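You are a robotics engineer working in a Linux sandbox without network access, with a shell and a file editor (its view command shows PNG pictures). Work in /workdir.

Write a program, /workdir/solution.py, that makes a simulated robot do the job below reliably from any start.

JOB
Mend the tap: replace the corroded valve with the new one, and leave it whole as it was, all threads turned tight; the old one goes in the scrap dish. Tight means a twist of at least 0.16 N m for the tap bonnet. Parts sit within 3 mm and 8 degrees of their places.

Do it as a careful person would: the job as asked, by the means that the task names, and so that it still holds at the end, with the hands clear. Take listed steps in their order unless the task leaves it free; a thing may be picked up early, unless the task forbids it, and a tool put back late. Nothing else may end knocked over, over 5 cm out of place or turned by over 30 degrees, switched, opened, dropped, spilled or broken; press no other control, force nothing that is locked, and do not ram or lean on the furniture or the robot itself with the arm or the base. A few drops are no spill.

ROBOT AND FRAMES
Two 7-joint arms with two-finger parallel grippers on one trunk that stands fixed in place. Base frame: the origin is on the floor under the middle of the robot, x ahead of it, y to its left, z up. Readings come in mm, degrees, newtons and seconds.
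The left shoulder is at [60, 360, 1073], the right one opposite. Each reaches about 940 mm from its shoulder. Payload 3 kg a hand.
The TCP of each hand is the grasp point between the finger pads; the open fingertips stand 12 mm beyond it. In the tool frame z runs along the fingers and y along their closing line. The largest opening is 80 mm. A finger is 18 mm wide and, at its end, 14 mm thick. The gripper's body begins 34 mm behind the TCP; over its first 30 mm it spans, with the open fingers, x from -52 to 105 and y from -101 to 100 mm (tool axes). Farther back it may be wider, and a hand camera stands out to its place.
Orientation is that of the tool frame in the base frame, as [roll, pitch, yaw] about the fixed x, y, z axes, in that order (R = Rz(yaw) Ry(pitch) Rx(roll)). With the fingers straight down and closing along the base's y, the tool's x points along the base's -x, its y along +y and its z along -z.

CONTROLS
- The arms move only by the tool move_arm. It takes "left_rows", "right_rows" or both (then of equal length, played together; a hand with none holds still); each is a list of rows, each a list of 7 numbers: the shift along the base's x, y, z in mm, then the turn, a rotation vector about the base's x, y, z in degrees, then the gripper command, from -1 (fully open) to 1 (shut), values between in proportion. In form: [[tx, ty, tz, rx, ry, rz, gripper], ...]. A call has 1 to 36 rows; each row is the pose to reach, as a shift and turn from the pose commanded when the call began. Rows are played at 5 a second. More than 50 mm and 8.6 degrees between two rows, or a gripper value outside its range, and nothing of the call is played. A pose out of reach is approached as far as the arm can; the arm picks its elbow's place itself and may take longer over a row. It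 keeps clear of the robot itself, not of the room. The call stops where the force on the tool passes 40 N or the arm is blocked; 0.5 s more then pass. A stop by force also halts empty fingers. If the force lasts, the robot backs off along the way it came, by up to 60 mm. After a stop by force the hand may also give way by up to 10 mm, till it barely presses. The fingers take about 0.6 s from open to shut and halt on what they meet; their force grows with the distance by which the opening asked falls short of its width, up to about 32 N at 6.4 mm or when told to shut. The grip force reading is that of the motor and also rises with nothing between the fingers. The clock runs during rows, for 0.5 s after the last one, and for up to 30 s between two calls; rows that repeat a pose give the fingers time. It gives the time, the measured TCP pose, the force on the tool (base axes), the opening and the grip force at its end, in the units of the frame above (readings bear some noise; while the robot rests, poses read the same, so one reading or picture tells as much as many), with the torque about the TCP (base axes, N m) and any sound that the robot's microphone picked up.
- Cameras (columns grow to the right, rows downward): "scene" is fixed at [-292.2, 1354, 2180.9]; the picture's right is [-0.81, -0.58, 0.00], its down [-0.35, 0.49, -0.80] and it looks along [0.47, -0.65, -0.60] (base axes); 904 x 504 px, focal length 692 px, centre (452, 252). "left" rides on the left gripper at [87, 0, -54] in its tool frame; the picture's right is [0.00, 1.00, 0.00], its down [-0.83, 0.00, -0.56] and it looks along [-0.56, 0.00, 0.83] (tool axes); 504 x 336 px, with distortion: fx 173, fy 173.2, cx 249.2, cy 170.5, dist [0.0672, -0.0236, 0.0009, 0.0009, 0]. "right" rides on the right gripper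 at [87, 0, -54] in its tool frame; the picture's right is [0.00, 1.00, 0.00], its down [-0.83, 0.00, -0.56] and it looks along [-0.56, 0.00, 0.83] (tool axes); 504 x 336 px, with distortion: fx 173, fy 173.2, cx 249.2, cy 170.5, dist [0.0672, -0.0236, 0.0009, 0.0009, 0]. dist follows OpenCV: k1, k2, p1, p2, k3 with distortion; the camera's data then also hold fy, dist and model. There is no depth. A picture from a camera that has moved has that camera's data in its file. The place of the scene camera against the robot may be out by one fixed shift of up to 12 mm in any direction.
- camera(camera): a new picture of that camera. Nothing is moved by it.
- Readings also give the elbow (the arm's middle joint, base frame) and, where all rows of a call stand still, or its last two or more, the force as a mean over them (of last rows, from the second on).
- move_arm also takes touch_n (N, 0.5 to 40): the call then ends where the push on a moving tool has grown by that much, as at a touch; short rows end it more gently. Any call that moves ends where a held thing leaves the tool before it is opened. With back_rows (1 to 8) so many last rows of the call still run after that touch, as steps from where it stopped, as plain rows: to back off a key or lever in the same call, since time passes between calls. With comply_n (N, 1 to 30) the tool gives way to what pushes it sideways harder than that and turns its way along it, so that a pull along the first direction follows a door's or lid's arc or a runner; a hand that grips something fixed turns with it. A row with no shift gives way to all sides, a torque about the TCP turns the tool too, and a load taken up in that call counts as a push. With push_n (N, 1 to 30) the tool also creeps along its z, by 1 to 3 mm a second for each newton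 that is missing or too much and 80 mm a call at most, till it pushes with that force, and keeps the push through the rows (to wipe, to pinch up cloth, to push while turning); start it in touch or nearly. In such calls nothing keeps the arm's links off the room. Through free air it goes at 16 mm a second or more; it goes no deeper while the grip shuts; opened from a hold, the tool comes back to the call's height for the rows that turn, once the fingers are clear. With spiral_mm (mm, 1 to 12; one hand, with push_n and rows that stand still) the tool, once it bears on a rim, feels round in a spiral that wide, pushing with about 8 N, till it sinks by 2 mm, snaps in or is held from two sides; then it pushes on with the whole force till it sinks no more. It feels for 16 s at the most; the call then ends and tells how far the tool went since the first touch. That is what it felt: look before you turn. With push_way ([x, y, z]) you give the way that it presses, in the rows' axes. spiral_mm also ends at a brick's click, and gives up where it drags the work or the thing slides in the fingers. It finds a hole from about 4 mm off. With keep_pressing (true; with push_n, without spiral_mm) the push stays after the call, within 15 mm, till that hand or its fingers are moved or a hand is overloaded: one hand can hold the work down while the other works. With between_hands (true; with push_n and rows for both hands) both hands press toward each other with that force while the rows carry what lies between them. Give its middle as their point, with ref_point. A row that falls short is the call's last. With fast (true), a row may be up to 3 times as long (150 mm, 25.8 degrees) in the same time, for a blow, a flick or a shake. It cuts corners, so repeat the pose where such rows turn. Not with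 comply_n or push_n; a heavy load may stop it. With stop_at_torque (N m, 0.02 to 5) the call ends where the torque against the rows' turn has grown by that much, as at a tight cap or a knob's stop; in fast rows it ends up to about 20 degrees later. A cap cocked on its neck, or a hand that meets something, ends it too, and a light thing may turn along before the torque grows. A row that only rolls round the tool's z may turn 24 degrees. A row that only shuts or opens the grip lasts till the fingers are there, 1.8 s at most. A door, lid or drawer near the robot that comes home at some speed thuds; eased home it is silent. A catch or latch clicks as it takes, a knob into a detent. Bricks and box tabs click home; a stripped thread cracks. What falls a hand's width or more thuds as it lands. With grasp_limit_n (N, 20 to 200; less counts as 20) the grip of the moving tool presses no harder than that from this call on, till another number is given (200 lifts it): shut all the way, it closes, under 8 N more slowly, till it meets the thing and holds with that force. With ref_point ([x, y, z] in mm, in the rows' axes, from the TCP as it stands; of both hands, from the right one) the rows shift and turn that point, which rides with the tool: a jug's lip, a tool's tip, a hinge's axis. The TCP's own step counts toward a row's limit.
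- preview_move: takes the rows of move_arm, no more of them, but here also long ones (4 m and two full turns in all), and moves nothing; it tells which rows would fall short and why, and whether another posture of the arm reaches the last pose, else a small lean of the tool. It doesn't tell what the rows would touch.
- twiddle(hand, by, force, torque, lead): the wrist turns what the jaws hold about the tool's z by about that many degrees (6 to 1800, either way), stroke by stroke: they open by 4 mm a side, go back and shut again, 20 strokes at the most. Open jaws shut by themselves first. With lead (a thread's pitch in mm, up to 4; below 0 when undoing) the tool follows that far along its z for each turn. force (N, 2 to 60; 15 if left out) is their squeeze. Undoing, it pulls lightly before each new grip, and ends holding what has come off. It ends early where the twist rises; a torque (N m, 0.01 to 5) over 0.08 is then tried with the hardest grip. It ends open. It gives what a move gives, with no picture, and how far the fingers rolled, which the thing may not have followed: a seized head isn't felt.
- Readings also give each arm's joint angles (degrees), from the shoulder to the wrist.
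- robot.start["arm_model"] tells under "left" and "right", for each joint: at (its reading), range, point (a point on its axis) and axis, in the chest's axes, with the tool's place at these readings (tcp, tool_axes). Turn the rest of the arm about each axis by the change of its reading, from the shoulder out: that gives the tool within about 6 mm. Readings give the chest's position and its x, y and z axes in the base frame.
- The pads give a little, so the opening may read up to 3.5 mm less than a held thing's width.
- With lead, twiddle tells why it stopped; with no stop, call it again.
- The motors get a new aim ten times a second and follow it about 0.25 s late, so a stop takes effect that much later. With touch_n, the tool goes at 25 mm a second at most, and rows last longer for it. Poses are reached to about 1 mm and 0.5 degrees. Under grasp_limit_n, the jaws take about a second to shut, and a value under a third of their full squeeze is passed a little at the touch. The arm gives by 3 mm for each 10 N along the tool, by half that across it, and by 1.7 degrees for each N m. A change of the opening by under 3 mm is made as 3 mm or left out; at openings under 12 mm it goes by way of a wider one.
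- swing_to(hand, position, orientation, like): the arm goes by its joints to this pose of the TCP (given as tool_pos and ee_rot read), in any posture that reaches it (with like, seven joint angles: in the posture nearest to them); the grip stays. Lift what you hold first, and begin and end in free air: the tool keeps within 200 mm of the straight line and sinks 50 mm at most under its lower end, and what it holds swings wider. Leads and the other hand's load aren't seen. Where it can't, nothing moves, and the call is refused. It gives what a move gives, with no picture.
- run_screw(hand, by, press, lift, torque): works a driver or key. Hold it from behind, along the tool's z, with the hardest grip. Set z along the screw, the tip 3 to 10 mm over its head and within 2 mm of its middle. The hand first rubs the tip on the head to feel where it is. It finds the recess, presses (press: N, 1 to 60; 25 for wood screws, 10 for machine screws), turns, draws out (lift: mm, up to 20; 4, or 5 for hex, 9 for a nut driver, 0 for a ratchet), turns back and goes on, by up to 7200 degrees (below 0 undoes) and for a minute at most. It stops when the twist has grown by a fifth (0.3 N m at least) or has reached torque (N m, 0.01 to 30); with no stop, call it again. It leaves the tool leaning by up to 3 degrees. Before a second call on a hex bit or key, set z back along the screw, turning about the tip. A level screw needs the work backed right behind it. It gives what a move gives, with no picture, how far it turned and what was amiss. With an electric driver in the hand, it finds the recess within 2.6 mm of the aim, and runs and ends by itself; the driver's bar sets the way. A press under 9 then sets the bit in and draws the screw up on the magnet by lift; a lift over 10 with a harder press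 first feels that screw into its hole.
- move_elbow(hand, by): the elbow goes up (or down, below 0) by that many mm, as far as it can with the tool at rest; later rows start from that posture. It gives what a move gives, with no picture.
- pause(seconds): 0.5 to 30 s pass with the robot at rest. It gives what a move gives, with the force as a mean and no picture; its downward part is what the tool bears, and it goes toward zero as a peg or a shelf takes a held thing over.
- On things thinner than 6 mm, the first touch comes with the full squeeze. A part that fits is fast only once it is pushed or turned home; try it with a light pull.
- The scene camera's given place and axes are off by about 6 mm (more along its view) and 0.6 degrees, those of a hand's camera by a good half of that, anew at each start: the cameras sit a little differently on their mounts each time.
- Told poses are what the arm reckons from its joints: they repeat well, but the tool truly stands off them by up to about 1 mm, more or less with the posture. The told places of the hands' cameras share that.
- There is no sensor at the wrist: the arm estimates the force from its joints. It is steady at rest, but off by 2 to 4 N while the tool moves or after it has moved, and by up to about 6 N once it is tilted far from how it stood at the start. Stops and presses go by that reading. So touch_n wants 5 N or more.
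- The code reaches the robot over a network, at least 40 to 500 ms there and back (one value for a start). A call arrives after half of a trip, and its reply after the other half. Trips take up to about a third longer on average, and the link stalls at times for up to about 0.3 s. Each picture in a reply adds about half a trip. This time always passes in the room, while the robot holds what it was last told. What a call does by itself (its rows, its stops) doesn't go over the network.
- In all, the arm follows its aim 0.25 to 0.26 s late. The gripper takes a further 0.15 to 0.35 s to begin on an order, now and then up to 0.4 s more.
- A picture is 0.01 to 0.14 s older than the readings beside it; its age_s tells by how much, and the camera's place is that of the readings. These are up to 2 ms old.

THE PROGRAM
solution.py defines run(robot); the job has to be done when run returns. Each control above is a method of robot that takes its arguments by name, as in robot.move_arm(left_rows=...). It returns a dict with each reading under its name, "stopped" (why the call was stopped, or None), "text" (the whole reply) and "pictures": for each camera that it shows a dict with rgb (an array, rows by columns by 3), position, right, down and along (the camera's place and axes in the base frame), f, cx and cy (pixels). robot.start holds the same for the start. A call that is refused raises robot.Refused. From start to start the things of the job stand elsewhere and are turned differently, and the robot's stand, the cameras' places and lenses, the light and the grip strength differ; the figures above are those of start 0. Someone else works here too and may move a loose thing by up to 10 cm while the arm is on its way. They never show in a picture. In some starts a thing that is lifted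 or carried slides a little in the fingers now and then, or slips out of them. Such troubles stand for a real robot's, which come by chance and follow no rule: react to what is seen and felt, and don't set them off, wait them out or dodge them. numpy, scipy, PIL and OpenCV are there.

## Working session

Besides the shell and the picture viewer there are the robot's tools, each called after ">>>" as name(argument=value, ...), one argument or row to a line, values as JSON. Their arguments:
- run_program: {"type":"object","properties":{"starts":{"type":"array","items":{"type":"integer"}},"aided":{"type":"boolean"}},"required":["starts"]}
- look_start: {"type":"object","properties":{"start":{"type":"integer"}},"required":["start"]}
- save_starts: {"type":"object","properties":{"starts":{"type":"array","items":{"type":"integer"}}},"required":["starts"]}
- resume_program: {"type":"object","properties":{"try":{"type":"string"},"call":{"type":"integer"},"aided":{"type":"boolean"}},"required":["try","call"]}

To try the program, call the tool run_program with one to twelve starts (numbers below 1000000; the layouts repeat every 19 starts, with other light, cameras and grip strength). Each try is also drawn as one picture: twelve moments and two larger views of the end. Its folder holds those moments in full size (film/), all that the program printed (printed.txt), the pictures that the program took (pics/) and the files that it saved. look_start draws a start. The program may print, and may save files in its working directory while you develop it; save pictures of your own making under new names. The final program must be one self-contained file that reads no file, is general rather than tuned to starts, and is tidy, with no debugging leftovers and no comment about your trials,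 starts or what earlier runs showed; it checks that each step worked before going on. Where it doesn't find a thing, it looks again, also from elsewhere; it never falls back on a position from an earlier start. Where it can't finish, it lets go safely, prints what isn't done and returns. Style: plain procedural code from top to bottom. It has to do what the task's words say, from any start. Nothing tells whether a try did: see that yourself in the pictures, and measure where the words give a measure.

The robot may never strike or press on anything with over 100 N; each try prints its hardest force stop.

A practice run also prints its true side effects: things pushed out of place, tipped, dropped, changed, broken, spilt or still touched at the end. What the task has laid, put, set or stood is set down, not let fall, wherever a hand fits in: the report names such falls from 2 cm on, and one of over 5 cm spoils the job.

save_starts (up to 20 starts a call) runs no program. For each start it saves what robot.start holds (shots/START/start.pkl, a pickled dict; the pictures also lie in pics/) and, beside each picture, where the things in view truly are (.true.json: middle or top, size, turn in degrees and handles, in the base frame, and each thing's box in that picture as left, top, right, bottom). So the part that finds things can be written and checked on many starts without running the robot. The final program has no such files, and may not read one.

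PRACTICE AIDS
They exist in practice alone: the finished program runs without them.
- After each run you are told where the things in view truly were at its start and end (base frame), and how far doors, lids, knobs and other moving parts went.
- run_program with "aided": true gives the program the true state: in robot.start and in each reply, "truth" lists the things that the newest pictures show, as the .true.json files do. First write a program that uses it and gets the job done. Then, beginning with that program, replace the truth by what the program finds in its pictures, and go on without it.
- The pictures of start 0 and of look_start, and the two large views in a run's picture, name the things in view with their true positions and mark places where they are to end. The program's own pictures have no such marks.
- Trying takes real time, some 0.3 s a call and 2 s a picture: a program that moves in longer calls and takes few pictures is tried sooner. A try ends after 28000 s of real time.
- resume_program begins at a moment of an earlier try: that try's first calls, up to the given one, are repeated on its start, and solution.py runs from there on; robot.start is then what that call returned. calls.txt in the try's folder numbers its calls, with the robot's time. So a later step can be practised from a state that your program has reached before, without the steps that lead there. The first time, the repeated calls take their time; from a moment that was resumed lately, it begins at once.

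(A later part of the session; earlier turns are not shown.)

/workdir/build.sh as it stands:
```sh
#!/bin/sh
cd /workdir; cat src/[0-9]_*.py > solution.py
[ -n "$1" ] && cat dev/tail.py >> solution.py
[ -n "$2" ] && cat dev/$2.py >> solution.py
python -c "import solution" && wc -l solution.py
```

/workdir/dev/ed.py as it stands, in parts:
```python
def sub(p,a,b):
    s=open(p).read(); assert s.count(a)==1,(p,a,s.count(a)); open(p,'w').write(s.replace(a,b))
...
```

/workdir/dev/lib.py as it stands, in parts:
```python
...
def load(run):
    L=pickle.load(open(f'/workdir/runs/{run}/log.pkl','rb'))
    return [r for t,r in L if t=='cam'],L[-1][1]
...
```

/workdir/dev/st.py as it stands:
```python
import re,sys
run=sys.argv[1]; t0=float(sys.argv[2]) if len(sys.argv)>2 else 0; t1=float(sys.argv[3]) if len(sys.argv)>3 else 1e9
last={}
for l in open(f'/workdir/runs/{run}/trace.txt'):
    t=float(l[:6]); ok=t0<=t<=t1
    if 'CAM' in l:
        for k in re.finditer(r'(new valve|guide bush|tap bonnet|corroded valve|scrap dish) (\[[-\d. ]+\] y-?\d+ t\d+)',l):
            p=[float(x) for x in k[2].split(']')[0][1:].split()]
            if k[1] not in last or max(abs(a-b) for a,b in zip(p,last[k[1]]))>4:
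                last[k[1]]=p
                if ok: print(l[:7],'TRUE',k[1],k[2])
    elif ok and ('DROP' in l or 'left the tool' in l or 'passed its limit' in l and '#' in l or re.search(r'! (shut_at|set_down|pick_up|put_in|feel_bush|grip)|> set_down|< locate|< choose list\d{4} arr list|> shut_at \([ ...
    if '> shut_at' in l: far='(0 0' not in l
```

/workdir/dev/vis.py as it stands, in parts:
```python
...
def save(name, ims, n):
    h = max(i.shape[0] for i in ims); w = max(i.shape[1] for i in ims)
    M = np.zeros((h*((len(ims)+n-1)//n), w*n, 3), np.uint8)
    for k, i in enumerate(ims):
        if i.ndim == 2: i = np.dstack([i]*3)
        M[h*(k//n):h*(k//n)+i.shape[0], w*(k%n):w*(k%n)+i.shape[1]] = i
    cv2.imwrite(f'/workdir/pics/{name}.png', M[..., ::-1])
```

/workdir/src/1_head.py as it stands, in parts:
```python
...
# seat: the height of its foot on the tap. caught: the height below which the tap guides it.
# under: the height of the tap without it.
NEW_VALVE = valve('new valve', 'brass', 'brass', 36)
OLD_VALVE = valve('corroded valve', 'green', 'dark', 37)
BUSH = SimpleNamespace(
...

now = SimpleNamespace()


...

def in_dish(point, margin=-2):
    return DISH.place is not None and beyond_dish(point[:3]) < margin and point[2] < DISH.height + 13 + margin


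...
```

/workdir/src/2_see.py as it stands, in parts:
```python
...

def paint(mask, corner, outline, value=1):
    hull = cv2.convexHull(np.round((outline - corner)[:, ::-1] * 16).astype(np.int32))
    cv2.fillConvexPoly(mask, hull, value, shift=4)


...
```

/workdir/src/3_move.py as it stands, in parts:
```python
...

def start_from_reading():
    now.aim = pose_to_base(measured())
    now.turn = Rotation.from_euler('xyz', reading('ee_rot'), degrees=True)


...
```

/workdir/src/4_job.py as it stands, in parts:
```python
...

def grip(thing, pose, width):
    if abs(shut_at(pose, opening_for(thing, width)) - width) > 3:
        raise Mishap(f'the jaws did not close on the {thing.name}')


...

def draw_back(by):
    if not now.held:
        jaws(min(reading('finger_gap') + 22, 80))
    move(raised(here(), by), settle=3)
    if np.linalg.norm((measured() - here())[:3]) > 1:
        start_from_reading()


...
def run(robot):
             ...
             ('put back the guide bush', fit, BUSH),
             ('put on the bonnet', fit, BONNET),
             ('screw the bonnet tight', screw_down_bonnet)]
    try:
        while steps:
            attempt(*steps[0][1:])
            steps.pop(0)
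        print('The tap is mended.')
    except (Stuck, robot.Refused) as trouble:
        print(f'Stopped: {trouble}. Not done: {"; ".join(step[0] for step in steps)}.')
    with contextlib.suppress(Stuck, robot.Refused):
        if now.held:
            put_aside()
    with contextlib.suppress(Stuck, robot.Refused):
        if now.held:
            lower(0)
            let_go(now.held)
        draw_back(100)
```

View /workdir/runs/033_start200/film.png

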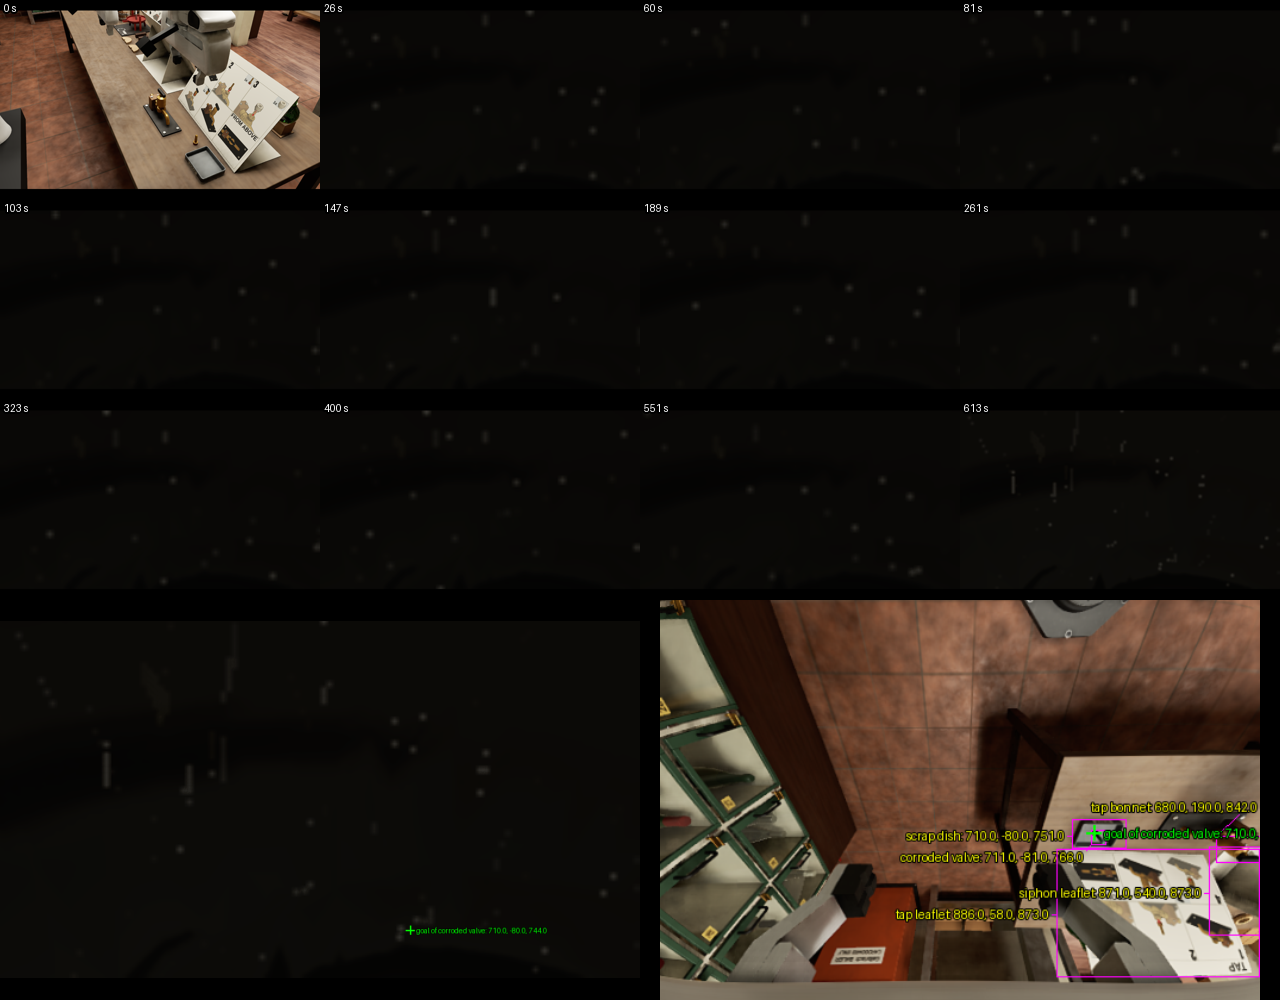

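```bash
cd /workdir && python dev/sm.py 033; ls runs/033_start200; cat dev/sm.py; python dev/st.py 033_start206 2>&1 | cut -c1-200 | head -80
```

```text
200  set 58.5 top90.00 set 21.3 top102.2 set 41.4 set 32.3 put:new 93.7 top102.0 top19.00 put:gui 92.2 top90.20 put:bon 134.2 top140.2 TQ yaw -97.0 T0.35 TQ yaw -97.4 T0.37 top134.0
201  set 58.2 top89.70 set 20.5 top101.7 set 41.1 put:new 93.4 top101.9 top18.70 put:gui 92.4 top89.90 put:bon 134.2 top140.0 TQ yaw -91.6 T0.25 TQ yaw -92.7 T0.30 TQ yaw -93.2 T0.41 top134.0
202  set 57.9 top90.30 set 21.5 top102.1 set 40.6 set 33.0 put:new 93.8 top102.2 top18.90 put:gui 92.4 top90.00 put:bon 134.1 top140.1 TQ yaw -92.0 T0.09 TQ yaw -92.6 T0.14 TQ yaw -93.2 T0.18 top134.3
203  set 58.1 top90.30 set 21.4 top102.1 set 42.5 set 32.9 put:new 93.7 top102.1 top19.00 put:gui 92.7 top90.30 put:bon 138.9 138.9 140.6 138.9 139.1 139.2 141.2 top140.5 TQ yaw -92.9 T0.20 TQ yaw -92.3 T0.21 TQ yaw -91.3 T0.11 top134.3
204  set 58.1 top89.90 set 20.8 top101.8 set 41.1 put:new 93.5 top101.8 top19.00 put:gui 92.3 top89.60 put:bon 134.1 top139.9 TQ yaw -91.5 T0.12 TQ yaw -91.5 T0.27 TQ yaw -92.2 T0.24 top134.0
205  set 57.9 top90.00 set 20.7 top101.7 set 41.5 put:new 94.2 top102.2 top18.80 put:gui 92.7 top90.00 SLIP@402 !402 set 35.4 put:bon 134.2 top139.9 TQ yaw -74.6 T-0.07 TQ yaw -92.0 T-0.11 TQ yaw -92.5 T-0.10 TQ yaw -93.0 T-0.11 top134.1
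206  set 58.5 top89.90 set 20.9 top101.6 set 40.8 set 33.1 put:new 93.7 top101.8 !382 set 18.3 top19.00 put:gui 100.6 99.8 99.6 92.8 top89.90 put:bon 134.5 top139.8 TQ yaw -91.7 T0.10 TQ yaw -91.7 T0.20 TQ yaw -92.1 T0.25 top134.0
207  set 58.4 top89.80 set 21.2 top101.9 set 40.9 set 39.9 put:new 93.9 top101.9 top18.80 put:gui 92.2 top90.00 put:bon 134.6 top139.9 TQ yaw -91.3 T-0.02 TQ yaw -91.3 T0.05 TQ yaw -91.8 T0.20 top133.9
208  set 58.2 top90.00 set 21.1 top102.1 set 41.3 put:new 92.7 top102.1 top19.20 put:gui 92.5 top90.00 put:bon 134.3 top140.2 TQ yaw -91.6 T0.10 TQ yaw -92.2 T0.33 TQ yaw -92.3 T0.24 top134.2
209  set 57.7 top90.20 set 20.9 top102.0 set 41.0 set 32.9 put:new 94.1 top102.0 top18.90 put:gui 92.5 top89.80 put:bon 133.7 top140.0 TQ yaw -93.6 T0.15 TQ yaw -93.3 T0.12 TQ yaw -93.3 T0.20 top134.2
calls.txt
film
film.png
log.pkl
pics
printed.txt
solution.py
trace.txt
import sys,re,glob
for f in sorted(glob.glob(f'/workdir/runs/{sys.argv[1]}_*/trace.txt')):
    out=[]; stack=[]; cur=None
    for l in open(f):
        m=re.match(r' *([\d.]+) ( *)([>#<!])(.*)',l)
        if not m: continue
        t,d,k,r=float(m[1]),len(m[2]),m[3],m[4].strip()
        if k=='>':
            stack=stack[:d]+[r]; n=r.split()[0]
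            if n in('set_down','put_in'): out.append(' set' if n=='set_down' else ' put:'+r.split()[1][:3])
        elif k=='#' and 'stopped in row' in r and d and len(stack)>=d:
            n=stack[d-1].split()[0]; z=float(r.split('[')[1].split()[2])
            if n in('set_down','put_in'): out.append(' %.1f'%z)
            if 'screw_down' in n: out.append(' TQ yaw %s T%s'%(r.split('[')[1].split()[3],re.search(r' T(-?[\d.]+)',r)[1]))
            if 'left the tool' in r: out.append(' SLIP@%.0f'%t)
        elif k=='<' and r.startswith('feel_top'): out.append(' top%s'%r.split('=')[1].split()[0][:5])
        elif k=='!' and (not out or not out[-1].startswith(' !')): out.append(' !%.0f'%t)
    print(f.split('/')[-2][9:],''.join(out))
 160.3 > set_down [-45.0 315.0 57.0 -90.0 0.0]
 195.2 > set_down [-70.0 165.0 21.5 0.0 0.0]
 221.4 < locate = [-129.6 -165.0 11.0 96.0 0.0] (1.1s)
 240.2 > set_down (-129.64 -164.99 41.00 -15.00 0.00)
 263.7 < locate = [-129.7 -165.2 11.0 96.3 0.0] (1.2s)
 274.9 < locate = [-130.3 -165.3 26.0 0.0 0.0] (1.2s)
 286.5 < locate = [-86.1 -63.2 22.0 0.0 0.0] (1.2s)
 286.5 > shut_at (-86.13 -63.22 33.00 0 0.00) 30.00
 299.3 < shut_at = 8.60 (0.0s)
 301.0 > set_down [-145.0 15.0 33.0 0.0 0.0]
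 323.2 < locate = [-145.4 15.5 22.0 0.0 0.0] (0.9s)
 323.2 > shut_at (-145.41 15.52 36 -90.00 0) 30
 334.3 < shut_at = 8.60 (0.0s)
 334.3 > shut_at (-145.41 15.52 36 0.00 0) 30
 339.2 < shut_at = 8.60 (0.0s)
 372.2 < locate = [-70.0 165.8 9.5 0.0 0.0] (1.0s)
 382.1 ! feel_bush Mishap('the guide bush is not felt where it is seen')
 399.6 < locate = [-1.2 135.1 12.0 264.4 90.0] (0.9s)
 399.6 > shut_at (-1.38 133.71 17.64 84.44 -20.00) 46.00
 414.4 < shut_at = 23.40 (0.0s)
 416.1 > set_down [-97.1 165.0 17.6 0.0 -20.0]
 441.2 < locate = [-98.1 166.1 9.5 0.0 0.0] (0.9s)
 459.3 < shut_at = 23.10 (0.0s)
 459.3 > shut_at (-98.10 166.09 21.50 -90.00 0) 46
 463.9 < shut_at = 23.40 (0.0s)
 463.9 > shut_at (-98.10 166.09 21.50 0.00 0) 46
 469.4 < shut_at = 23.40 (0.0s)
 518.9 < locate = [-45.8 316.3 32.0 -2.1 0.0] (1.2s)
 518.9 > shut_at (-45.76 316.32 57 -2.06 0) 70
 531.2 < shut_at = 52.70 (0.0s)
 531.2 > shut_at (-45.76 316.32 57 -92.06 0) 70
 536.5 < shut_at = 12.30 (0.0s)
```

```bash
cd /workdir && python - <<'E'
from PIL import Image
import numpy as np,glob
ims=[]
for d in sorted(glob.glob('runs/033_*')):
    im=Image.open(d+'/film.png').convert('RGB'); print(d, round(np.array(im)[620:980,:640].mean()))
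    ims.append(im.crop((0,620,640,980)).resize((400,225)))
W=Image.new('RGB',(1600,675))
for k,im in enumerate(ims): W.paste(im,(k%4*400,k//4*225))
W.save('dev/ends.png')
E
for s in 205 202 203; do echo == $s; tail -32 runs/033_start$s/trace.txt | grep '#' | cut -c1-190 | head -17; done
```

```text
runs/033_start200 9
runs/033_start201 117
runs/033_start202 104
runs/033_start203 95
runs/033_start204 119
runs/033_start205 104
runs/033_start206 76
runs/033_start207 88
runs/033_start208 96
runs/033_start209 144
== 205
 641.2    #375 [0.1 0.3 127.3 -82.3 0.0] e[0.1 0.3 0.3] g70.0 F[0.2 0.4 -1.5] T-0.12  
 642.1    #376 [0.1 0.3 127.4 -82.2 0.0] e[0.1 0.3 0.4] g70.0 F[0.0 0.4 -1.6] T-0.14  
 643.7    #377 [-0.3 0.3 127.6 -82.2 0.0] e[-0.3 0.3 0.6] g12.0 F[-1.8 -0.1 0.0] T-0.09  
 646.1   #378 [-0.3 0.2 127.6 -92.0 0.0] e g12.0 F[0.7 -0.5 0.1] T-0.11 stopped in row 7 (left hand): the torque grew by the amount  stopped in row 7 (left hand): the torque grew by the amou
 647.7    #379 [-0.3 0.2 127.7 -92.2 0.0] e[0.0 0.0 0.1] g70.5 F[0.5 -0.2 -0.8] T-0.23  
 648.9    #380 [0.1 0.2 126.6 -92.2 0.0] e[0.1 0.2 -0.4] g70.5 F[0.6 0.1 -0.5] T-0.16  
 650.6    #381 [0.1 0.4 127.3 -92.1 0.0] e[0.1 0.4 0.3] g12.2 F[0.2 0.2 0.2] T-0.11  
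 651.8   #382 [0.1 0.4 127.4 -92.5 0.0] e g12.2 F[0.1 -0.1 -0.3] T-0.10 stopped in row 3 (left hand): the torque grew by the amount  stopped in row 3 (left hand): the torque grew by the amou
 653.5    #383 [0.1 0.4 127.4 -92.7 0.0] e[0.0 0.0 0.0] g70.0 F[-0.2 -0.6 -0.1] T-0.27  
 654.6    #384 [0.1 0.3 127.4 -92.7 0.0] e[0.1 0.3 0.4] g70.0 F[-0.2 -0.6 0.0] T-0.27  
 656.4    #385 [0.1 0.3 127.2 -92.6 0.0] e[0.1 0.3 0.2] g12.2 F[0.0 0.1 0.8] T-0.22  
 657.6   #386 [0.1 0.3 127.2 -93.0 -0.0] e g12.2 F[-0.5 0.3 0.7] T-0.11 stopped in row 2 (left hand): the torque grew by the amount  stopped in row 2 (left hand): the torque grew by the amou
 659.0    #387 [0.1 0.3 127.3 -93.2 0.0] e[0.0 0.0 0.1] g70.5 F[-0.1 -0.5 0.1] T-0.29  
 660.0    #388 [-0.2 0.3 156.0 -93.2 0.0] e[-0.3 0.0 -1.2] g70.5 F[-0.6 0.5 -1.9] T-0.15  
 661.0    #389 [-0.2 0.3 166.8 -93.2 0.0] e[-0.3 0.0 -0.4] g70.5 F[0.3 -0.1 -1.7] T-0.14  
 664.1    #390 [-0.4 -0.5 166.8 -0.1 0.0] e[-0.4 -0.5 -0.4] g70.5 F[0.1 0.8 -0.1] T-0.30  
 665.1    #391 [0.2 -0.5 157.2 -0.3 0.1] e[0.2 -0.5 0.2] g70.5 F[-0.4 0.1 -0.8] T-0.41  
== 202
 502.1    #336 [-0.2 -0.3 127.2 29.8 0.1] e[-0.2 -0.3 -0.1] g69.7 F[1.2 -0.4 -0.4] T0.12  
 503.2    #337 [-0.4 -0.5 126.4 45.2 0.0] e[-0.4 -0.5 -0.8] g69.7 F[-0.5 -0.3 -0.6] T0.16  
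 504.8    #338 [-0.3 -0.2 127.8 45.1 -0.0] e[-0.3 -0.2 0.6] g12.2 F[-2.0 0.1 1.6] T0.14  
 506.3   #339 [-0.2 0.3 127.8 -39.9 0.0] e[-0.2 0.3 0.6] g12.2 F[-0.7 -0.6 2.6] T-0.01  
 513.8   #340 [0.1 0.4 127.8 -92.0 0.1] e g12.2 F[0.1 -0.4 0.2] T0.09 stopped in row 29 (left hand): the torque grew by the amount stopped in row 29 (left hand): the torque grew by the amoun
 515.3    #341 [0.0 0.4 127.7 -92.3 0.1] e[-0.1 0.0 -0.1] g70.5 F[-0.2 -0.5 -0.4] T-0.01  
 516.3    #342 [-0.2 0.3 126.6 -92.3 0.1] e[-0.2 0.3 -0.4] g70.5 F[-1.0 -0.1 0.0] T-0.01  
 517.6    #343 [0.0 0.2 127.4 -92.2 0.1] e[0.0 0.2 0.4] g12.2 F[-1.4 -0.2 1.3] T0.07  
 518.6   #344 [0.0 0.2 127.5 -92.6 0.1] e g12.2 F[0.0 -0.2 -0.2] T0.14 stopped in row 3 (left hand): the torque grew by the amount  stopped in row 3 (left hand): the torque grew by the amoun
 520.0    #345 [-0.1 0.1 127.5 -92.8 0.1] e[-0.1 -0.1 0.0] g69.4 F[-0.8 0.0 -1.1] T-0.04  
 521.0    #346 [-0.1 0.2 126.6 -92.8 0.1] e[-0.1 0.2 -0.4] g69.4 F[-0.7 -0.4 -0.6] T0.01  
 522.3    #347 [-0.1 0.2 127.2 -92.7 0.1] e[-0.1 0.2 0.2] g12.5 F[-1.3 0.2 0.5] T0.02  
 523.3   #348 [-0.1 0.2 127.3 -93.2 0.1] e g12.5 F[-0.5 0.5 -0.8] T0.18 stopped in row 2 (left hand): the torque grew by the amount  stopped in row 2 (left hand): the torque grew by the amou
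 524.8    #349 [-0.1 0.2 127.3 -93.1 0.1] e[0.0 0.0 0.0] g69.9 F[-0.7 0.5 -0.9] T0.06  
 525.6    #350 [0.2 0.3 157.1 -93.0 0.1] e[0.3 0.1 -0.2] g69.9 F[1.2 -0.4 -2.2] T0.00  
 526.4    #351 [-0.2 0.2 167.1 -93.1 0.1] e[-0.1 0.0 -0.2] g69.9 F[0.0 -0.4 -2.1] T0.12  
 529.3    #352 [0.3 -0.6 167.2 0.1 0.2] e[0.3 -0.6 -0.1] g69.9 F[-0.4 1.0 -0.4] T0.06  
== 203
 565.8    #353 [-0.8 0.2 126.1 29.5 -0.2] e[-0.8 0.2 -1.2] g70.2 F[0.2 -0.6 0.6] T0.06  
 567.1    #354 [-0.3 -0.0 126.4 45.0 -0.2] e[-0.3 -0.0 -0.8] g70.2 F[0.8 0.6 1.3] T-0.09  
 569.1    #355 [0.4 -0.0 127.2 45.0 -0.2] e[0.4 -0.0 0.0] g12.9 F[1.5 -0.5 2.2] T-0.05  
 570.8   #356 [0.3 -0.1 127.0 -39.8 -0.0] e[0.3 -0.1 -0.2] g12.9 F[3.6 -1.0 2.1] T0.05  
 579.6   #357 [0.2 0.1 126.9 -92.9 -0.0] e g13.3 F[2.5 -0.4 0.6] T0.20 stopped in row 28 (left hand): the torque grew by the amount stopped in row 28 (left hand): the torque grew by the amou
 581.0    #358 [0.2 0.2 126.9 -93.0 -0.0] e[0.0 0.1 0.0] g69.8 F[1.0 0.6 0.9] T-0.03  
 582.1    #359 [0.2 0.2 126.9 -90.3 0.0] e[0.2 0.2 -0.1] g69.8 F[0.6 0.7 0.0] T0.05  
 583.5    #360 [0.3 0.2 127.0 -90.3 0.0] e[0.3 0.2 0.0] g12.9 F[1.0 0.4 0.1] T0.09  
 584.7   #361 [0.2 0.3 127.2 -92.3 -0.1] e g13.3 F[1.8 0.2 -0.4] T0.21 stopped in row 3 (left hand): the torque grew by the amount  stopped in row 3 (left hand): the torque grew by the amoun
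 586.1    #362 [0.2 0.2 127.2 -92.5 -0.1] e[0.0 -0.1 0.0] g69.8 F[1.6 0.8 -0.6] T-0.04  
 587.2    #363 [0.2 0.3 127.2 -90.2 -0.1] e[0.2 0.3 0.2] g69.8 F[1.0 0.6 0.5] T0.01  
 588.6    #364 [0.2 0.3 127.2 -90.1 -0.1] e[0.2 0.3 0.2] g12.5 F[1.1 0.6 0.4] T0.06  
 589.8   #365 [0.2 0.3 127.3 -91.3 -0.1] e g12.9 F[1.2 0.0 1.6] T0.11 stopped in row 3 (left hand): the torque grew by the amount  stopped in row 3 (left hand): the torque grew by the amount
 591.3    #366 [0.2 0.3 127.3 -91.7 -0.1] e[0.0 0.0 0.0] g69.4 F[0.7 0.1 1.4] T0.04  
 592.3    #367 [0.2 0.9 157.3 -91.6 -0.1] e[0.0 0.6 0.0] g69.4 F[0.5 2.3 -1.2] T-0.01  
 593.2    #368 [-0.1 0.5 167.5 -91.7 -0.1] e[-0.3 0.2 0.2] g69.4 F[-1.1 2.5 -0.4] T-0.02  
 596.2    #369 [0.2 0.3 167.5 -0.0 0.0] e[0.2 0.3 0.2] g69.4 F[1.5 0.7 0.7] T0.03  
```

View /workdir/dev/ends.png

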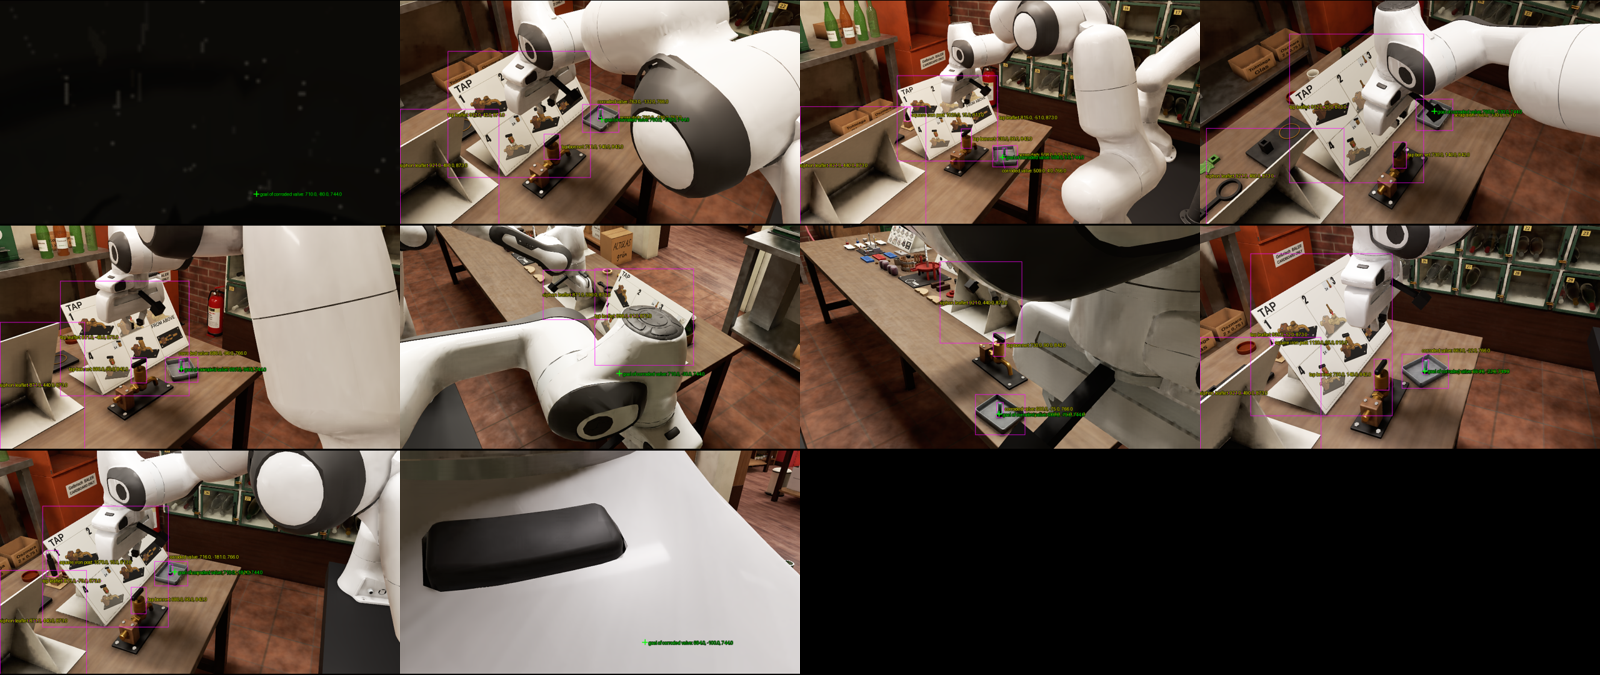

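```bash
cd /workdir && tail -22 runs/033_start205/calls.txt | cut -c1-150; cat > dev/twist_test.py <<'E'
import numpy as np
def run(robot):
    def go(rz, g, n=3):
        r = robot.move_arm(left_rows=[[0, 0, 0, 0, 0, rz, g]] * n)
        return r
    def show(tag, r):
        return '%s y%.1f T%.2f g%.1f' % (tag, r['left_ee_rot'][2] % 360, r['left_torque'][2], r['left_finger_gap'])
    print(show('open', go(0, -0.75)))
    print(show('shut', go(0, 1, 8)))
    print('undo: ', '; '.join(show('', go(0.6, 1)) for _ in range(22)))
    print('do up: ', '; '.join(show('', go(-0.6, 1)) for _ in range(30)))
    print(show('open', go(0, -0.75, 8)))
E
cp dev/twist_test.py solution.py
```

```text
375 641.2 s move_arm
376 642.1 s move_arm
377 643.7 s move_arm
378 646.1 s move_arm
379 647.7 s move_arm
380 648.9 s move_arm
381 650.6 s move_arm
382 651.8 s move_arm
383 653.5 s move_arm
384 654.6 s move_arm
385 656.4 s move_arm
386 657.6 s move_arm
387 659.0 s move_arm
388 660.0 s move_arm
389 661.0 s move_arm
390 664.1 s move_arm
391 665.1 s move_arm
392 666.8 s move_arm
393 668.9 s move_arm
394 669.9 s move_arm
395 671.3 s move_arm
396 673.2 s move_arm
```

>>> resume_program(
  try="033_start205",
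  call=387,
)

```text
start 205: the program ran to its end; ended at 737 s after 55 calls; force stops 0; side effects: none; picture: runs/034_start205/film.png
truly, at the start (base frame, mm): new valve middle [607.0, -42.0, 762.0], turned 121.0 degrees; tap bonnet middle [680.0, 240.0, 842.0], turned -90.0 degrees; scrap top [710.0, -30.0, 744.0], turned -90.0 degrees; scrap dish middle [710.0, -30.0, 751.0], turned -90.0 degrees
truly, at the end (base frame, mm): new valve middle [680.0, 240.0, 820.0], turned 121.0 degrees; tap bonnet middle [680.0, 240.0, 842.0], turned -91.0 degrees; corroded valve middle [709.0, -31.0, 766.0], turned -105.0 degrees; scrap top [710.0, -30.0, 744.0], turned -90.0 degrees; tap leaflet middle [898.0, 91.0, 873.0], turned -91.0 degrees; scrap dish middle [710.0, -30.0, 751.0], turned -90.0 degrees; siphon leaflet middle [871.0, 590.0, 873.0], turned 90.0 degrees; siphon foot middle [1070.0, 340.0, 768.0], turned 90.0 degrees; parts holder middle [1070.0, 72.0, 768.0], turned 90.0 degrees
open y86.8 T-0.28 g70.5
shut y87.1 T-0.11 g12.2
undo:   y87.2 T-0.20 g12.2;  y87.8 T-0.31 g12.2;  y88.5 T-0.40 g12.0;  y88.9 T-0.43 g12.0;  y89.1 T-0.49 g12.0;  y90.0 T-0.57 g12.0;  y90.6 T-0.55 g12.0;  y91.1 T-0.58 g12.0;  y91.6 T-0.56 g12.0;  y92.2 T-0.54 g12.0;  y92.7 T-0.57 g12.0;  y93.6 T-0.55 g12.0;  y94.2 T-0.53 g12.0;  y94.7 T-0.56 g12.0;  y95.2 T-0.54 g12.0;  y95.7 T-0.48 g12.0;  y96.3 T-0.48 g12.0;  y97.2 T-0.44 g12.0;  y97.8 T-0.40 g12.0;  y98.4 T-0.36 g12.0;  y98.9 T-0.37 g12.0;  y99.5 T-0.41 g12.0
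do up:   y99.4 T-0.20 g12.0;  y99.0 T-0.12 g12.0;  y98.8 T0.06 g12.0;  y98.2 T0.04 g12.0;  y97.6 T0.02 g12.0;  y97.0 T0.04 g12.0;  y96.5 T0.09 g12.0;  y95.9 T0.10 g12.0;  y95.3 T0.14 g12.0;  y94.7 T0.12 g12.0;  y93.8 T0.13 g12.0;  y93.3 T0.11 g12.0;  y92.7 T0.14 g12.0;  y92.1 T0.13 g12.0;  y91.6 T0.13 g12.0;  y91.0 T0.11 g12.0;  y90.4 T0.11 g12.0;  y89.8 T0.16 g12.0;  y89.2 T0.11 g12.0;  y88.7 T0.11 g12.0;  y88.3 T0.32 g12.0;  y87.8 T0.46 g12.0;  y87.4 T0.57 g12.0;  y87.0 T0.62 g12.2;  y86.4 T0.73 g12.2;  y86.0 T0.78 g12.5;  y85.6 T0.82 g12.5;  y85.0 T0.87 g12.8;  y84.5 T0.92 g12.8;  y83.8 T0.94 g13.0
open y82.1 T-0.11 g69.8
```

```bash
cd /workdir && ./build.sh dev && python - <<'E'
import re,glob,numpy as np
n=0;bad=0
for f in sorted(glob.glob('runs/0[12]*_*/trace.txt')+glob.glob('runs/03[012]_*/trace.txt')):
    done=False; ref=None; last={}
    for l in open(f):
        if re.search(r'> attempt fit new valve',l): done=True
        if 'CAM' in l:
            for name,p in re.findall(r'(corroded valve|scrap dish) \[([^\]]*)\]',l):
                p=np.array(p.split(),float)
                if done and name in last and np.linalg.norm(p[:2]-last[name][:2])>12:
                    print(f.split('/')[1],l[:7],name,last[name],p); bad+=1
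                last[name]=p
    n+=done
print(n,bad)
E
```

```text
1211 solution.py
91 0
```

```bash
cd /workdir/dev && python - <<'E'
from ed import *
sub(H,"""now = SimpleNamespace()
""","""# All that is known at present: the tap's frame in the base frame [x, y, z, yaw] and its height (stack),
# the camera's mount, the maps of the table, the robot's last reply, and the hand's aim and load.
now = SimpleNamespace()
""")
sub(H,"""# under: the height of the tap without it.
""","""# under: the height of the tap without it.
# While the job runs, a thing also has its place on the table and the spot where it fell, each None if unknown.
""")
sub(H,"""def in_dish(point, margin=-2):
""","""def in_dish(point, margin=-2):
    \"\"\"Whether a point is in the dish, or within a margin of it.\"\"\"
""")
sub(S,"""def paint(mask, corner, outline, value=1):
""","""def paint(mask, corner, outline, value=1):
    \"\"\"Fill the hull of an outline on a piece of the map that begins at this corner.\"\"\"
""")
sub(M,"""def start_from_reading():
""","""def start_from_reading():
    \"\"\"Count the next rows from where the hand is, not from where it was told to be.\"\"\"
""")
sub(J,"""def grip(thing, pose, width):
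""","""def grip(thing, pose, width):
    \"\"\"Shut the jaws on a thing, and check by its width that they have it.\"\"\"
""")
sub(J,"""def draw_back(by):
""","""def draw_back(by):
    \"\"\"Free the fingers, unless they carry something, and raise the hand.\"\"\"
""")
sub(J,"""    except (Stuck, robot.Refused) as trouble:
""","""    except Exception as trouble:
""")
E
cd /workdir && ./build.sh dev && awk 'length>120 {print FILENAME": "FNR": "length}' src/*.py; python - <<'E'
import ast,re
src=''.join(open('/workdir/src/'+n).read() for n in('1_head.py','2_see.py','3_move.py','4_job.py'))
t=ast.parse(src)
names=[n.name for n in t.body if isinstance(n,(ast.FunctionDef,ast.ClassDef))]+[x.id for n in t.body if isinstance(n,ast.Assign) for y in n.targets for x in ast.walk(y) if isinstance(x,ast.Name)]
for n in names:
    c=len(re.findall(r'\b'+n+r'\b',src))
    if c<2: print('unused',n)
for f in ast.walk(t):
    if isinstance(f,ast.FunctionDef):
        st={x.id for x in ast.walk(f) if isinstance(x,ast.Name) and isinstance(x.ctx,ast.Store)}|{a.arg for a in f.args.args}
        ld={x.id for x in ast.walk(f) if isinstance(x,ast.Name) and isinstance(x.ctx,ast.Load)}
        if st-ld-{'_'}: print(f.name,st-ld-{'_'})
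attrs=set(re.findall(r'now\.(\w+)',src)); print({a:len(re.findall(r'now\.'+a+r'\b',src)) for a in attrs})
E
```

```text
1219 solution.py
unused run
{'neutral': 2, 'mount': 7, 'hand': 5, 'frame': 18, 'robot': 5, 'stack': 8, 'tried': 7, 'level': 3, 'turned': 5, 'floor': 3, 'load': 5, 'held': 23, 'gap': 6, 'inland': 3, 'aim': 8, 'reply': 4, 'wood': 5, 'table': 4, 'wall': 5, 'turn': 3, 'foot': 2}
```

>>> run_program(
  starts=[210,211,212,213,214,215,216,217,218,219,220,221],
)

```text
start 210: the program ran to its end; ended at 596 s after 351 calls; force stops 0; side effects: none; picture: runs/035_start210/film.png
truly, at the start (base frame, mm): new valve middle [590.0, -20.0, 762.0], turned 103.0 degrees; tap bonnet middle [730.0, 140.0, 842.0], turned -90.0 degrees; scrap top [753.0, -70.0, 744.0], turned -88.0 degrees; scrap dish middle [753.0, -70.0, 751.0], turned -88.0 degrees
truly, at the end (base frame, mm): new valve middle [730.0, 140.0, 820.0], turned 104.0 degrees; guide bush middle [730.0, 140.0, 820.0], turned -90.0 degrees; tap bonnet middle [730.0, 140.0, 842.0], turned -91.0 degrees; corroded valve middle [755.0, -72.0, 766.0], turned -105.0 degrees; scrap top [753.0, -70.0, 744.0], turned -88.0 degrees; tap leaflet middle [939.0, -1.0, 873.0], turned -87.0 degrees; scrap dish middle [753.0, -70.0, 751.0], turned -88.0 degrees; siphon leaflet middle [921.0, 490.0, 873.0], turned 90.0 degrees; square iron post middle [1120.0, 65.0, 813.0], turned 90.0 degrees
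The tap is mended.

start 211: the program ran to its end; ended at 595 s after 345 calls; force stops 0; side effects: none; picture: runs/035_start211/film.png
truly, at the start (base frame, mm): new valve middle [546.0, 11.0, 762.0], turned 55.0 degrees; tap bonnet middle [680.0, 190.0, 842.0], turned -90.0 degrees; scrap top [710.0, -80.0, 744.0], turned -90.0 degrees; scrap dish middle [710.0, -80.0, 751.0], turned -90.0 degrees
truly, at the end (base frame, mm): guide bush middle [681.0, 189.0, 820.0], turned -90.0 degrees; tap bonnet middle [680.0, 190.0, 842.0], turned -91.0 degrees; corroded valve middle [710.0, -80.0, 766.0], turned -105.0 degrees; scrap top [710.0, -80.0, 744.0], turned -90.0 degrees; tap leaflet middle [890.0, 82.0, 873.0], turned -93.0 degrees; scrap dish middle [710.0, -80.0, 751.0], turned -90.0 degrees; siphon leaflet middle [871.0, 540.0, 873.0], turned 90.0 degrees
The tap is mended.

start 212: the program ran to its end; ended at 367 s after 271 calls; force stops 0; side effects: none; picture: runs/035_start212/film.png
truly, at the start (base frame, mm): new valve middle [451.0, 114.0, 762.0], turned 153.0 degrees; tap bonnet middle [380.0, 90.0, 842.0], turned -90.0 degrees; scrap top [410.0, -180.0, 744.0], turned -90.0 degrees; siphon leaflet middle [571.0, 440.0, 873.0], turned 90.0 degrees; tap leaflet middle [587.0, -23.0, 873.0], turned -87.0 degrees; siphon flask middle [770.0, -160.0, 823.0], turned -90.0 degrees; ice tube middle [770.0, -80.0, 786.0], turned -90.0 degrees; square iron post middle [770.0, 15.0, 813.0], turned 90.0 degrees; scrap dish middle [410.0, -180.0, 751.0], turned -90.0 degrees; parts holder middle [770.0, -78.0, 768.0], turned 90.0 degrees; ring arm middle [760.0, 425.0, 746.0], turned 90.0 degrees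; siphon foot middle [770.0, 190.0, 768.0], turned 90.0 degrees
truly, at the end (base frame, mm): new valve middle [235.0, 55.0, 762.0], turned 138.0 degrees; guide bush middle [260.0, -45.0, 749.0], turned -89.0 degrees; tap bonnet middle [310.0, -195.0, 772.0], turned -90.0 degrees; corroded valve middle [410.0, -181.0, 766.0], turned -90.0 degrees; scrap top [411.0, -181.0, 744.0], turned -90.0 degrees
Stopped: the new valve is not to be found. Not done: put in the new valve; put back the guide bush; put on the bonnet; screw the bonnet tight.

start 213: the program ran to its end; ended at 783 s after 425 calls; force stops 0; side effects: none; picture: runs/035_start213/film.png
truly, at the start (base frame, mm): new valve middle [628.0, -58.0, 762.0], turned 116.0 degrees; tap bonnet middle [686.0, 78.0, 842.0], turned -135.0 degrees; scrap top [454.0, -56.0, 744.0], turned -4.0 degrees; tap leaflet middle [701.0, -180.0, 873.0], turned -137.0 degrees; scrap dish middle [454.0, -56.0, 751.0], turned -4.0 degrees
truly, at the end (base frame, mm): new valve middle [686.0, 78.0, 820.0], turned -29.0 degrees; guide bush middle [686.0, 77.0, 820.0], turned -135.0 degrees; tap bonnet middle [686.0, 78.0, 842.0], turned -135.0 degrees; corroded valve middle [455.0, -57.0, 766.0], turned -150.0 degrees; scrap top [454.0, -57.0, 744.0], turned -4.0 degrees; tap leaflet middle [701.0, -180.0, 873.0], turned -137.0 degrees; scrap dish middle [454.0, -57.0, 751.0], turned -4.0 degrees; siphon leaflet middle [1069.0, 190.0, 873.0], turned 45.0 degrees; square iron post middle [909.0, -251.0, 813.0], turned 45.0 degrees
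Mishap: the new valve slipped out of the fingers.
The tap is mended.

start 214: the program ran to its end; ended at 549 s after 332 calls; force stops 0; side effects: none; picture: runs/035_start214/film.png
truly, at the start (base frame, mm): new valve middle [590.0, 8.0, 762.0], turned -74.0 degrees; tap bonnet middle [630.0, 140.0, 842.0], turned -90.0 degrees; scrap top [660.0, -130.0, 744.0], turned -90.0 degrees; scrap dish middle [660.0, -130.0, 751.0], turned -90.0 degrees; siphon leaflet middle [821.0, 490.0, 873.0], turned 90.0 degrees
truly, at the end (base frame, mm): tap bonnet middle [630.0, 140.0, 842.0], turned -91.0 degrees; corroded valve middle [659.0, -130.0, 766.0], turned -105.0 degrees; scrap top [660.0, -130.0, 744.0], turned -90.0 degrees; tap leaflet middle [843.0, 7.0, 873.0], turned -88.0 degrees; scrap dish middle [660.0, -130.0, 751.0], turned -90.0 degrees; siphon leaflet middle [821.0, 490.0, 873.0], turned 90.0 degrees
The tap is mended.

start 215: the program ran to its end; ended at 852 s after 474 calls; force stops 0; side effects: none; picture: runs/035_start215/film.png
truly, at the start (base frame, mm): new valve middle [605.0, 56.0, 762.0], turned -168.0 degrees; tap bonnet middle [730.0, 140.0, 842.0], turned -90.0 degrees; scrap top [684.0, -120.0, 744.0], turned -63.0 degrees; scrap dish middle [684.0, -120.0, 751.0], turned -63.0 degrees; tap leaflet middle [883.0, 17.0, 873.0], turned -85.0 degrees
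truly, at the end (base frame, mm): new valve middle [730.0, 140.0, 820.0], turned 147.0 degrees; guide bush middle [730.0, 140.0, 820.0], turned 127.0 degrees; tap bonnet middle [730.0, 140.0, 842.0], turned -91.0 degrees; corroded valve middle [684.0, -121.0, 766.0], turned -90.0 degrees; scrap top [684.0, -120.0, 744.0], turned -63.0 degrees; tap leaflet middle [883.0, 17.0, 873.0], turned -85.0 degrees; scrap dish middle [684.0, -120.0, 751.0], turned -63.0 degrees; siphon leaflet middle [921.0, 490.0, 873.0], turned 90.0 degrees; square iron post middle [1120.0, 65.0, 813.0], turned 90.0 degrees
Mishap: the guide bush slipped out of the fingers.
Mishap: the guide bush slipped out of the fingers.
The tap is mended.

start 216: the program ran to its end; ended at 635 s after 331 calls; force stops 0; side effects: none; picture: runs/035_start216/film.png
truly, at the start (base frame, mm): new valve middle [535.0, 99.0, 762.0], turned -25.0 degrees; tap bonnet middle [680.0, 140.0, 842.0], turned -90.0 degrees; scrap top [647.0, -111.0, 744.0], turned -171.0 degrees; scrap dish middle [647.0, -111.0, 751.0], turned -171.0 degrees; tap leaflet middle [863.0, 10.0, 873.0], turned -91.0 degrees
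truly, at the end (base frame, mm): guide bush middle [680.0, 140.0, 820.0], turned -90.0 degrees; tap bonnet middle [680.0, 140.0, 842.0], turned -91.0 degrees; corroded valve middle [648.0, -111.0, 766.0], turned -135.0 degrees; scrap top [647.0, -111.0, 744.0], turned -171.0 degrees; tap leaflet middle [863.0, 10.0, 873.0], turned -91.0 degrees; scrap dish middle [647.0, -111.0, 751.0], turned -171.0 degrees; siphon leaflet middle [871.0, 490.0, 873.0], turned 90.0 degrees
The tap is mended.

start 217: the program ran to its end; ended at 576 s after 345 calls; force stops 0; side effects: none; picture: runs/035_start217/film.png
truly, at the start (base frame, mm): new valve middle [671.0, 29.0, 762.0], turned -166.0 degrees; tap bonnet middle [730.0, 140.0, 842.0], turned -90.0 degrees; scrap top [715.0, -75.0, 744.0], turned -44.0 degrees; scrap dish middle [715.0, -75.0, 751.0], turned -44.0 degrees
truly, at the end (base frame, mm): guide bush middle [730.0, 140.0, 820.0], turned -61.0 degrees; tap bonnet middle [730.0, 140.0, 842.0], turned -91.0 degrees; corroded valve middle [715.0, -76.0, 766.0], turned -75.0 degrees; scrap top [715.0, -75.0, 744.0], turned -44.0 degrees; tap leaflet middle [947.0, 8.0, 873.0], turned -91.0 degrees; scrap dish middle [715.0, -75.0, 751.0], turned -44.0 degrees; siphon leaflet middle [921.0, 490.0, 873.0], turned 90.0 degrees
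The tap is mended.

start 218: the program ran to its end; ended at 572 s after 332 calls; force stops 0; side effects: none; picture: runs/035_start218/film.png
truly, at the start (base frame, mm): new valve middle [600.0, 52.0, 762.0], turned -92.0 degrees; tap bonnet middle [730.0, 140.0, 842.0], turned -90.0 degrees; scrap top [658.0, -116.0, 744.0], turned 177.0 degrees; scrap dish middle [658.0, -116.0, 751.0], turned 177.0 degrees; tap leaflet middle [880.0, -36.0, 873.0], turned -90.0 degrees
truly, at the end (base frame, mm): guide bush middle [730.0, 140.0, 820.0], turned -90.0 degrees; tap bonnet middle [730.0, 140.0, 842.0], turned -91.0 degrees; corroded valve middle [658.0, -117.0, 766.0], turned -149.0 degrees; scrap top [658.0, -116.0, 744.0], turned 177.0 degrees; tap leaflet middle [880.0, -36.0, 873.0], turned -90.0 degrees; scrap dish middle [658.0, -116.0, 751.0], turned 177.0 degrees; siphon leaflet middle [921.0, 490.0, 873.0], turned 90.0 degrees
The tap is mended.

start 219: the program ran to its end; ended at 421 s after 290 calls; force stops 0; side effects: none; picture: runs/035_start219/film.png
truly, at the start (base frame, mm): new valve middle [733.0, 13.0, 762.0], turned 146.0 degrees; tap bonnet middle [680.0, 190.0, 842.0], turned -90.0 degrees; scrap top [710.0, -80.0, 744.0], turned -90.0 degrees; scrap dish middle [710.0, -80.0, 751.0], turned -90.0 degrees
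truly, at the end (base frame, mm): new valve middle [660.0, 190.0, 771.0], turned -134.0 degrees; guide bush middle [610.0, 355.0, 749.0], turned -90.0 degrees; tap bonnet middle [635.0, 505.0, 772.0], turned -90.0 degrees; corroded valve middle [709.0, -80.0, 766.0], turned -114.0 degrees; scrap top [710.0, -80.0, 744.0], turned -90.0 degrees; scrap dish middle [710.0, -80.0, 751.0], turned -90.0 degrees
Mishap: the corroded valve slipped out of the fingers.
Mishap: the new valve is not on the tap.
Stopped: the new valve is not to be found. Not done: put in the new valve; put back the guide bush; put on the bonnet; screw the bonnet tight.

start 220: the program ran to its end; ended at 548 s after 331 calls; force stops 0; side effects: none; picture: runs/035_start220/film.png
truly, at the start (base frame, mm): new valve middle [661.0, -2.0, 762.0], turned 179.0 degrees; tap bonnet middle [730.0, 140.0, 842.0], turned -90.0 degrees; scrap top [760.0, -130.0, 744.0], turned -90.0 degrees; scrap dish middle [760.0, -130.0, 751.0], turned -90.0 degrees; tap leaflet middle [932.0, 42.0, 873.0], turned -89.0 degrees
truly, at the end (base frame, mm): new valve middle [731.0, 140.0, 820.0], turned -92.0 degrees; guide bush middle [730.0, 140.0, 820.0], turned -90.0 degrees; tap bonnet middle [730.0, 140.0, 842.0], turned -91.0 degrees; corroded valve middle [765.0, -132.0, 766.0], turned -105.0 degrees; scrap top [760.0, -130.0, 744.0], turned -90.0 degrees; tap leaflet middle [932.0, 42.0, 873.0], turned -89.0 degrees; scrap dish middle [760.0, -130.0, 751.0], turned -90.0 degrees; siphon leaflet middle [921.0, 490.0, 873.0], turned 90.0 degrees; square iron post middle [1120.0, 65.0, 813.0], turned 90.0 degrees
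The tap is mended.

start 221: the program ran to its end; ended at 621 s after 362 calls; force stops 0; side effects: none; picture: runs/035_start221/film.png
truly, at the start (base frame, mm): new valve middle [636.0, -163.0, 762.0], turned -104.0 degrees; tap bonnet middle [630.0, 90.0, 842.0], turned -90.0 degrees; scrap top [508.0, 5.0, 744.0], turned 125.0 degrees; scrap dish middle [508.0, 5.0, 751.0], turned 125.0 degrees; tap leaflet middle [815.0, -51.0, 873.0], turned -100.0 degrees
truly, at the end (base frame, mm): guide bush middle [630.0, 90.0, 820.0], turned -86.0 degrees; tap bonnet middle [630.0, 90.0, 842.0], turned -91.0 degrees; corroded valve middle [509.0, 5.0, 766.0], turned -90.0 degrees; scrap top [508.0, 5.0, 744.0], turned 125.0 degrees; tap leaflet middle [815.0, -51.0, 873.0], turned -100.0 degrees; scrap dish middle [508.0, 5.0, 751.0], turned 125.0 degrees; siphon leaflet middle [821.0, 440.0, 873.0], turned 90.0 degrees
The tap is mended.
```

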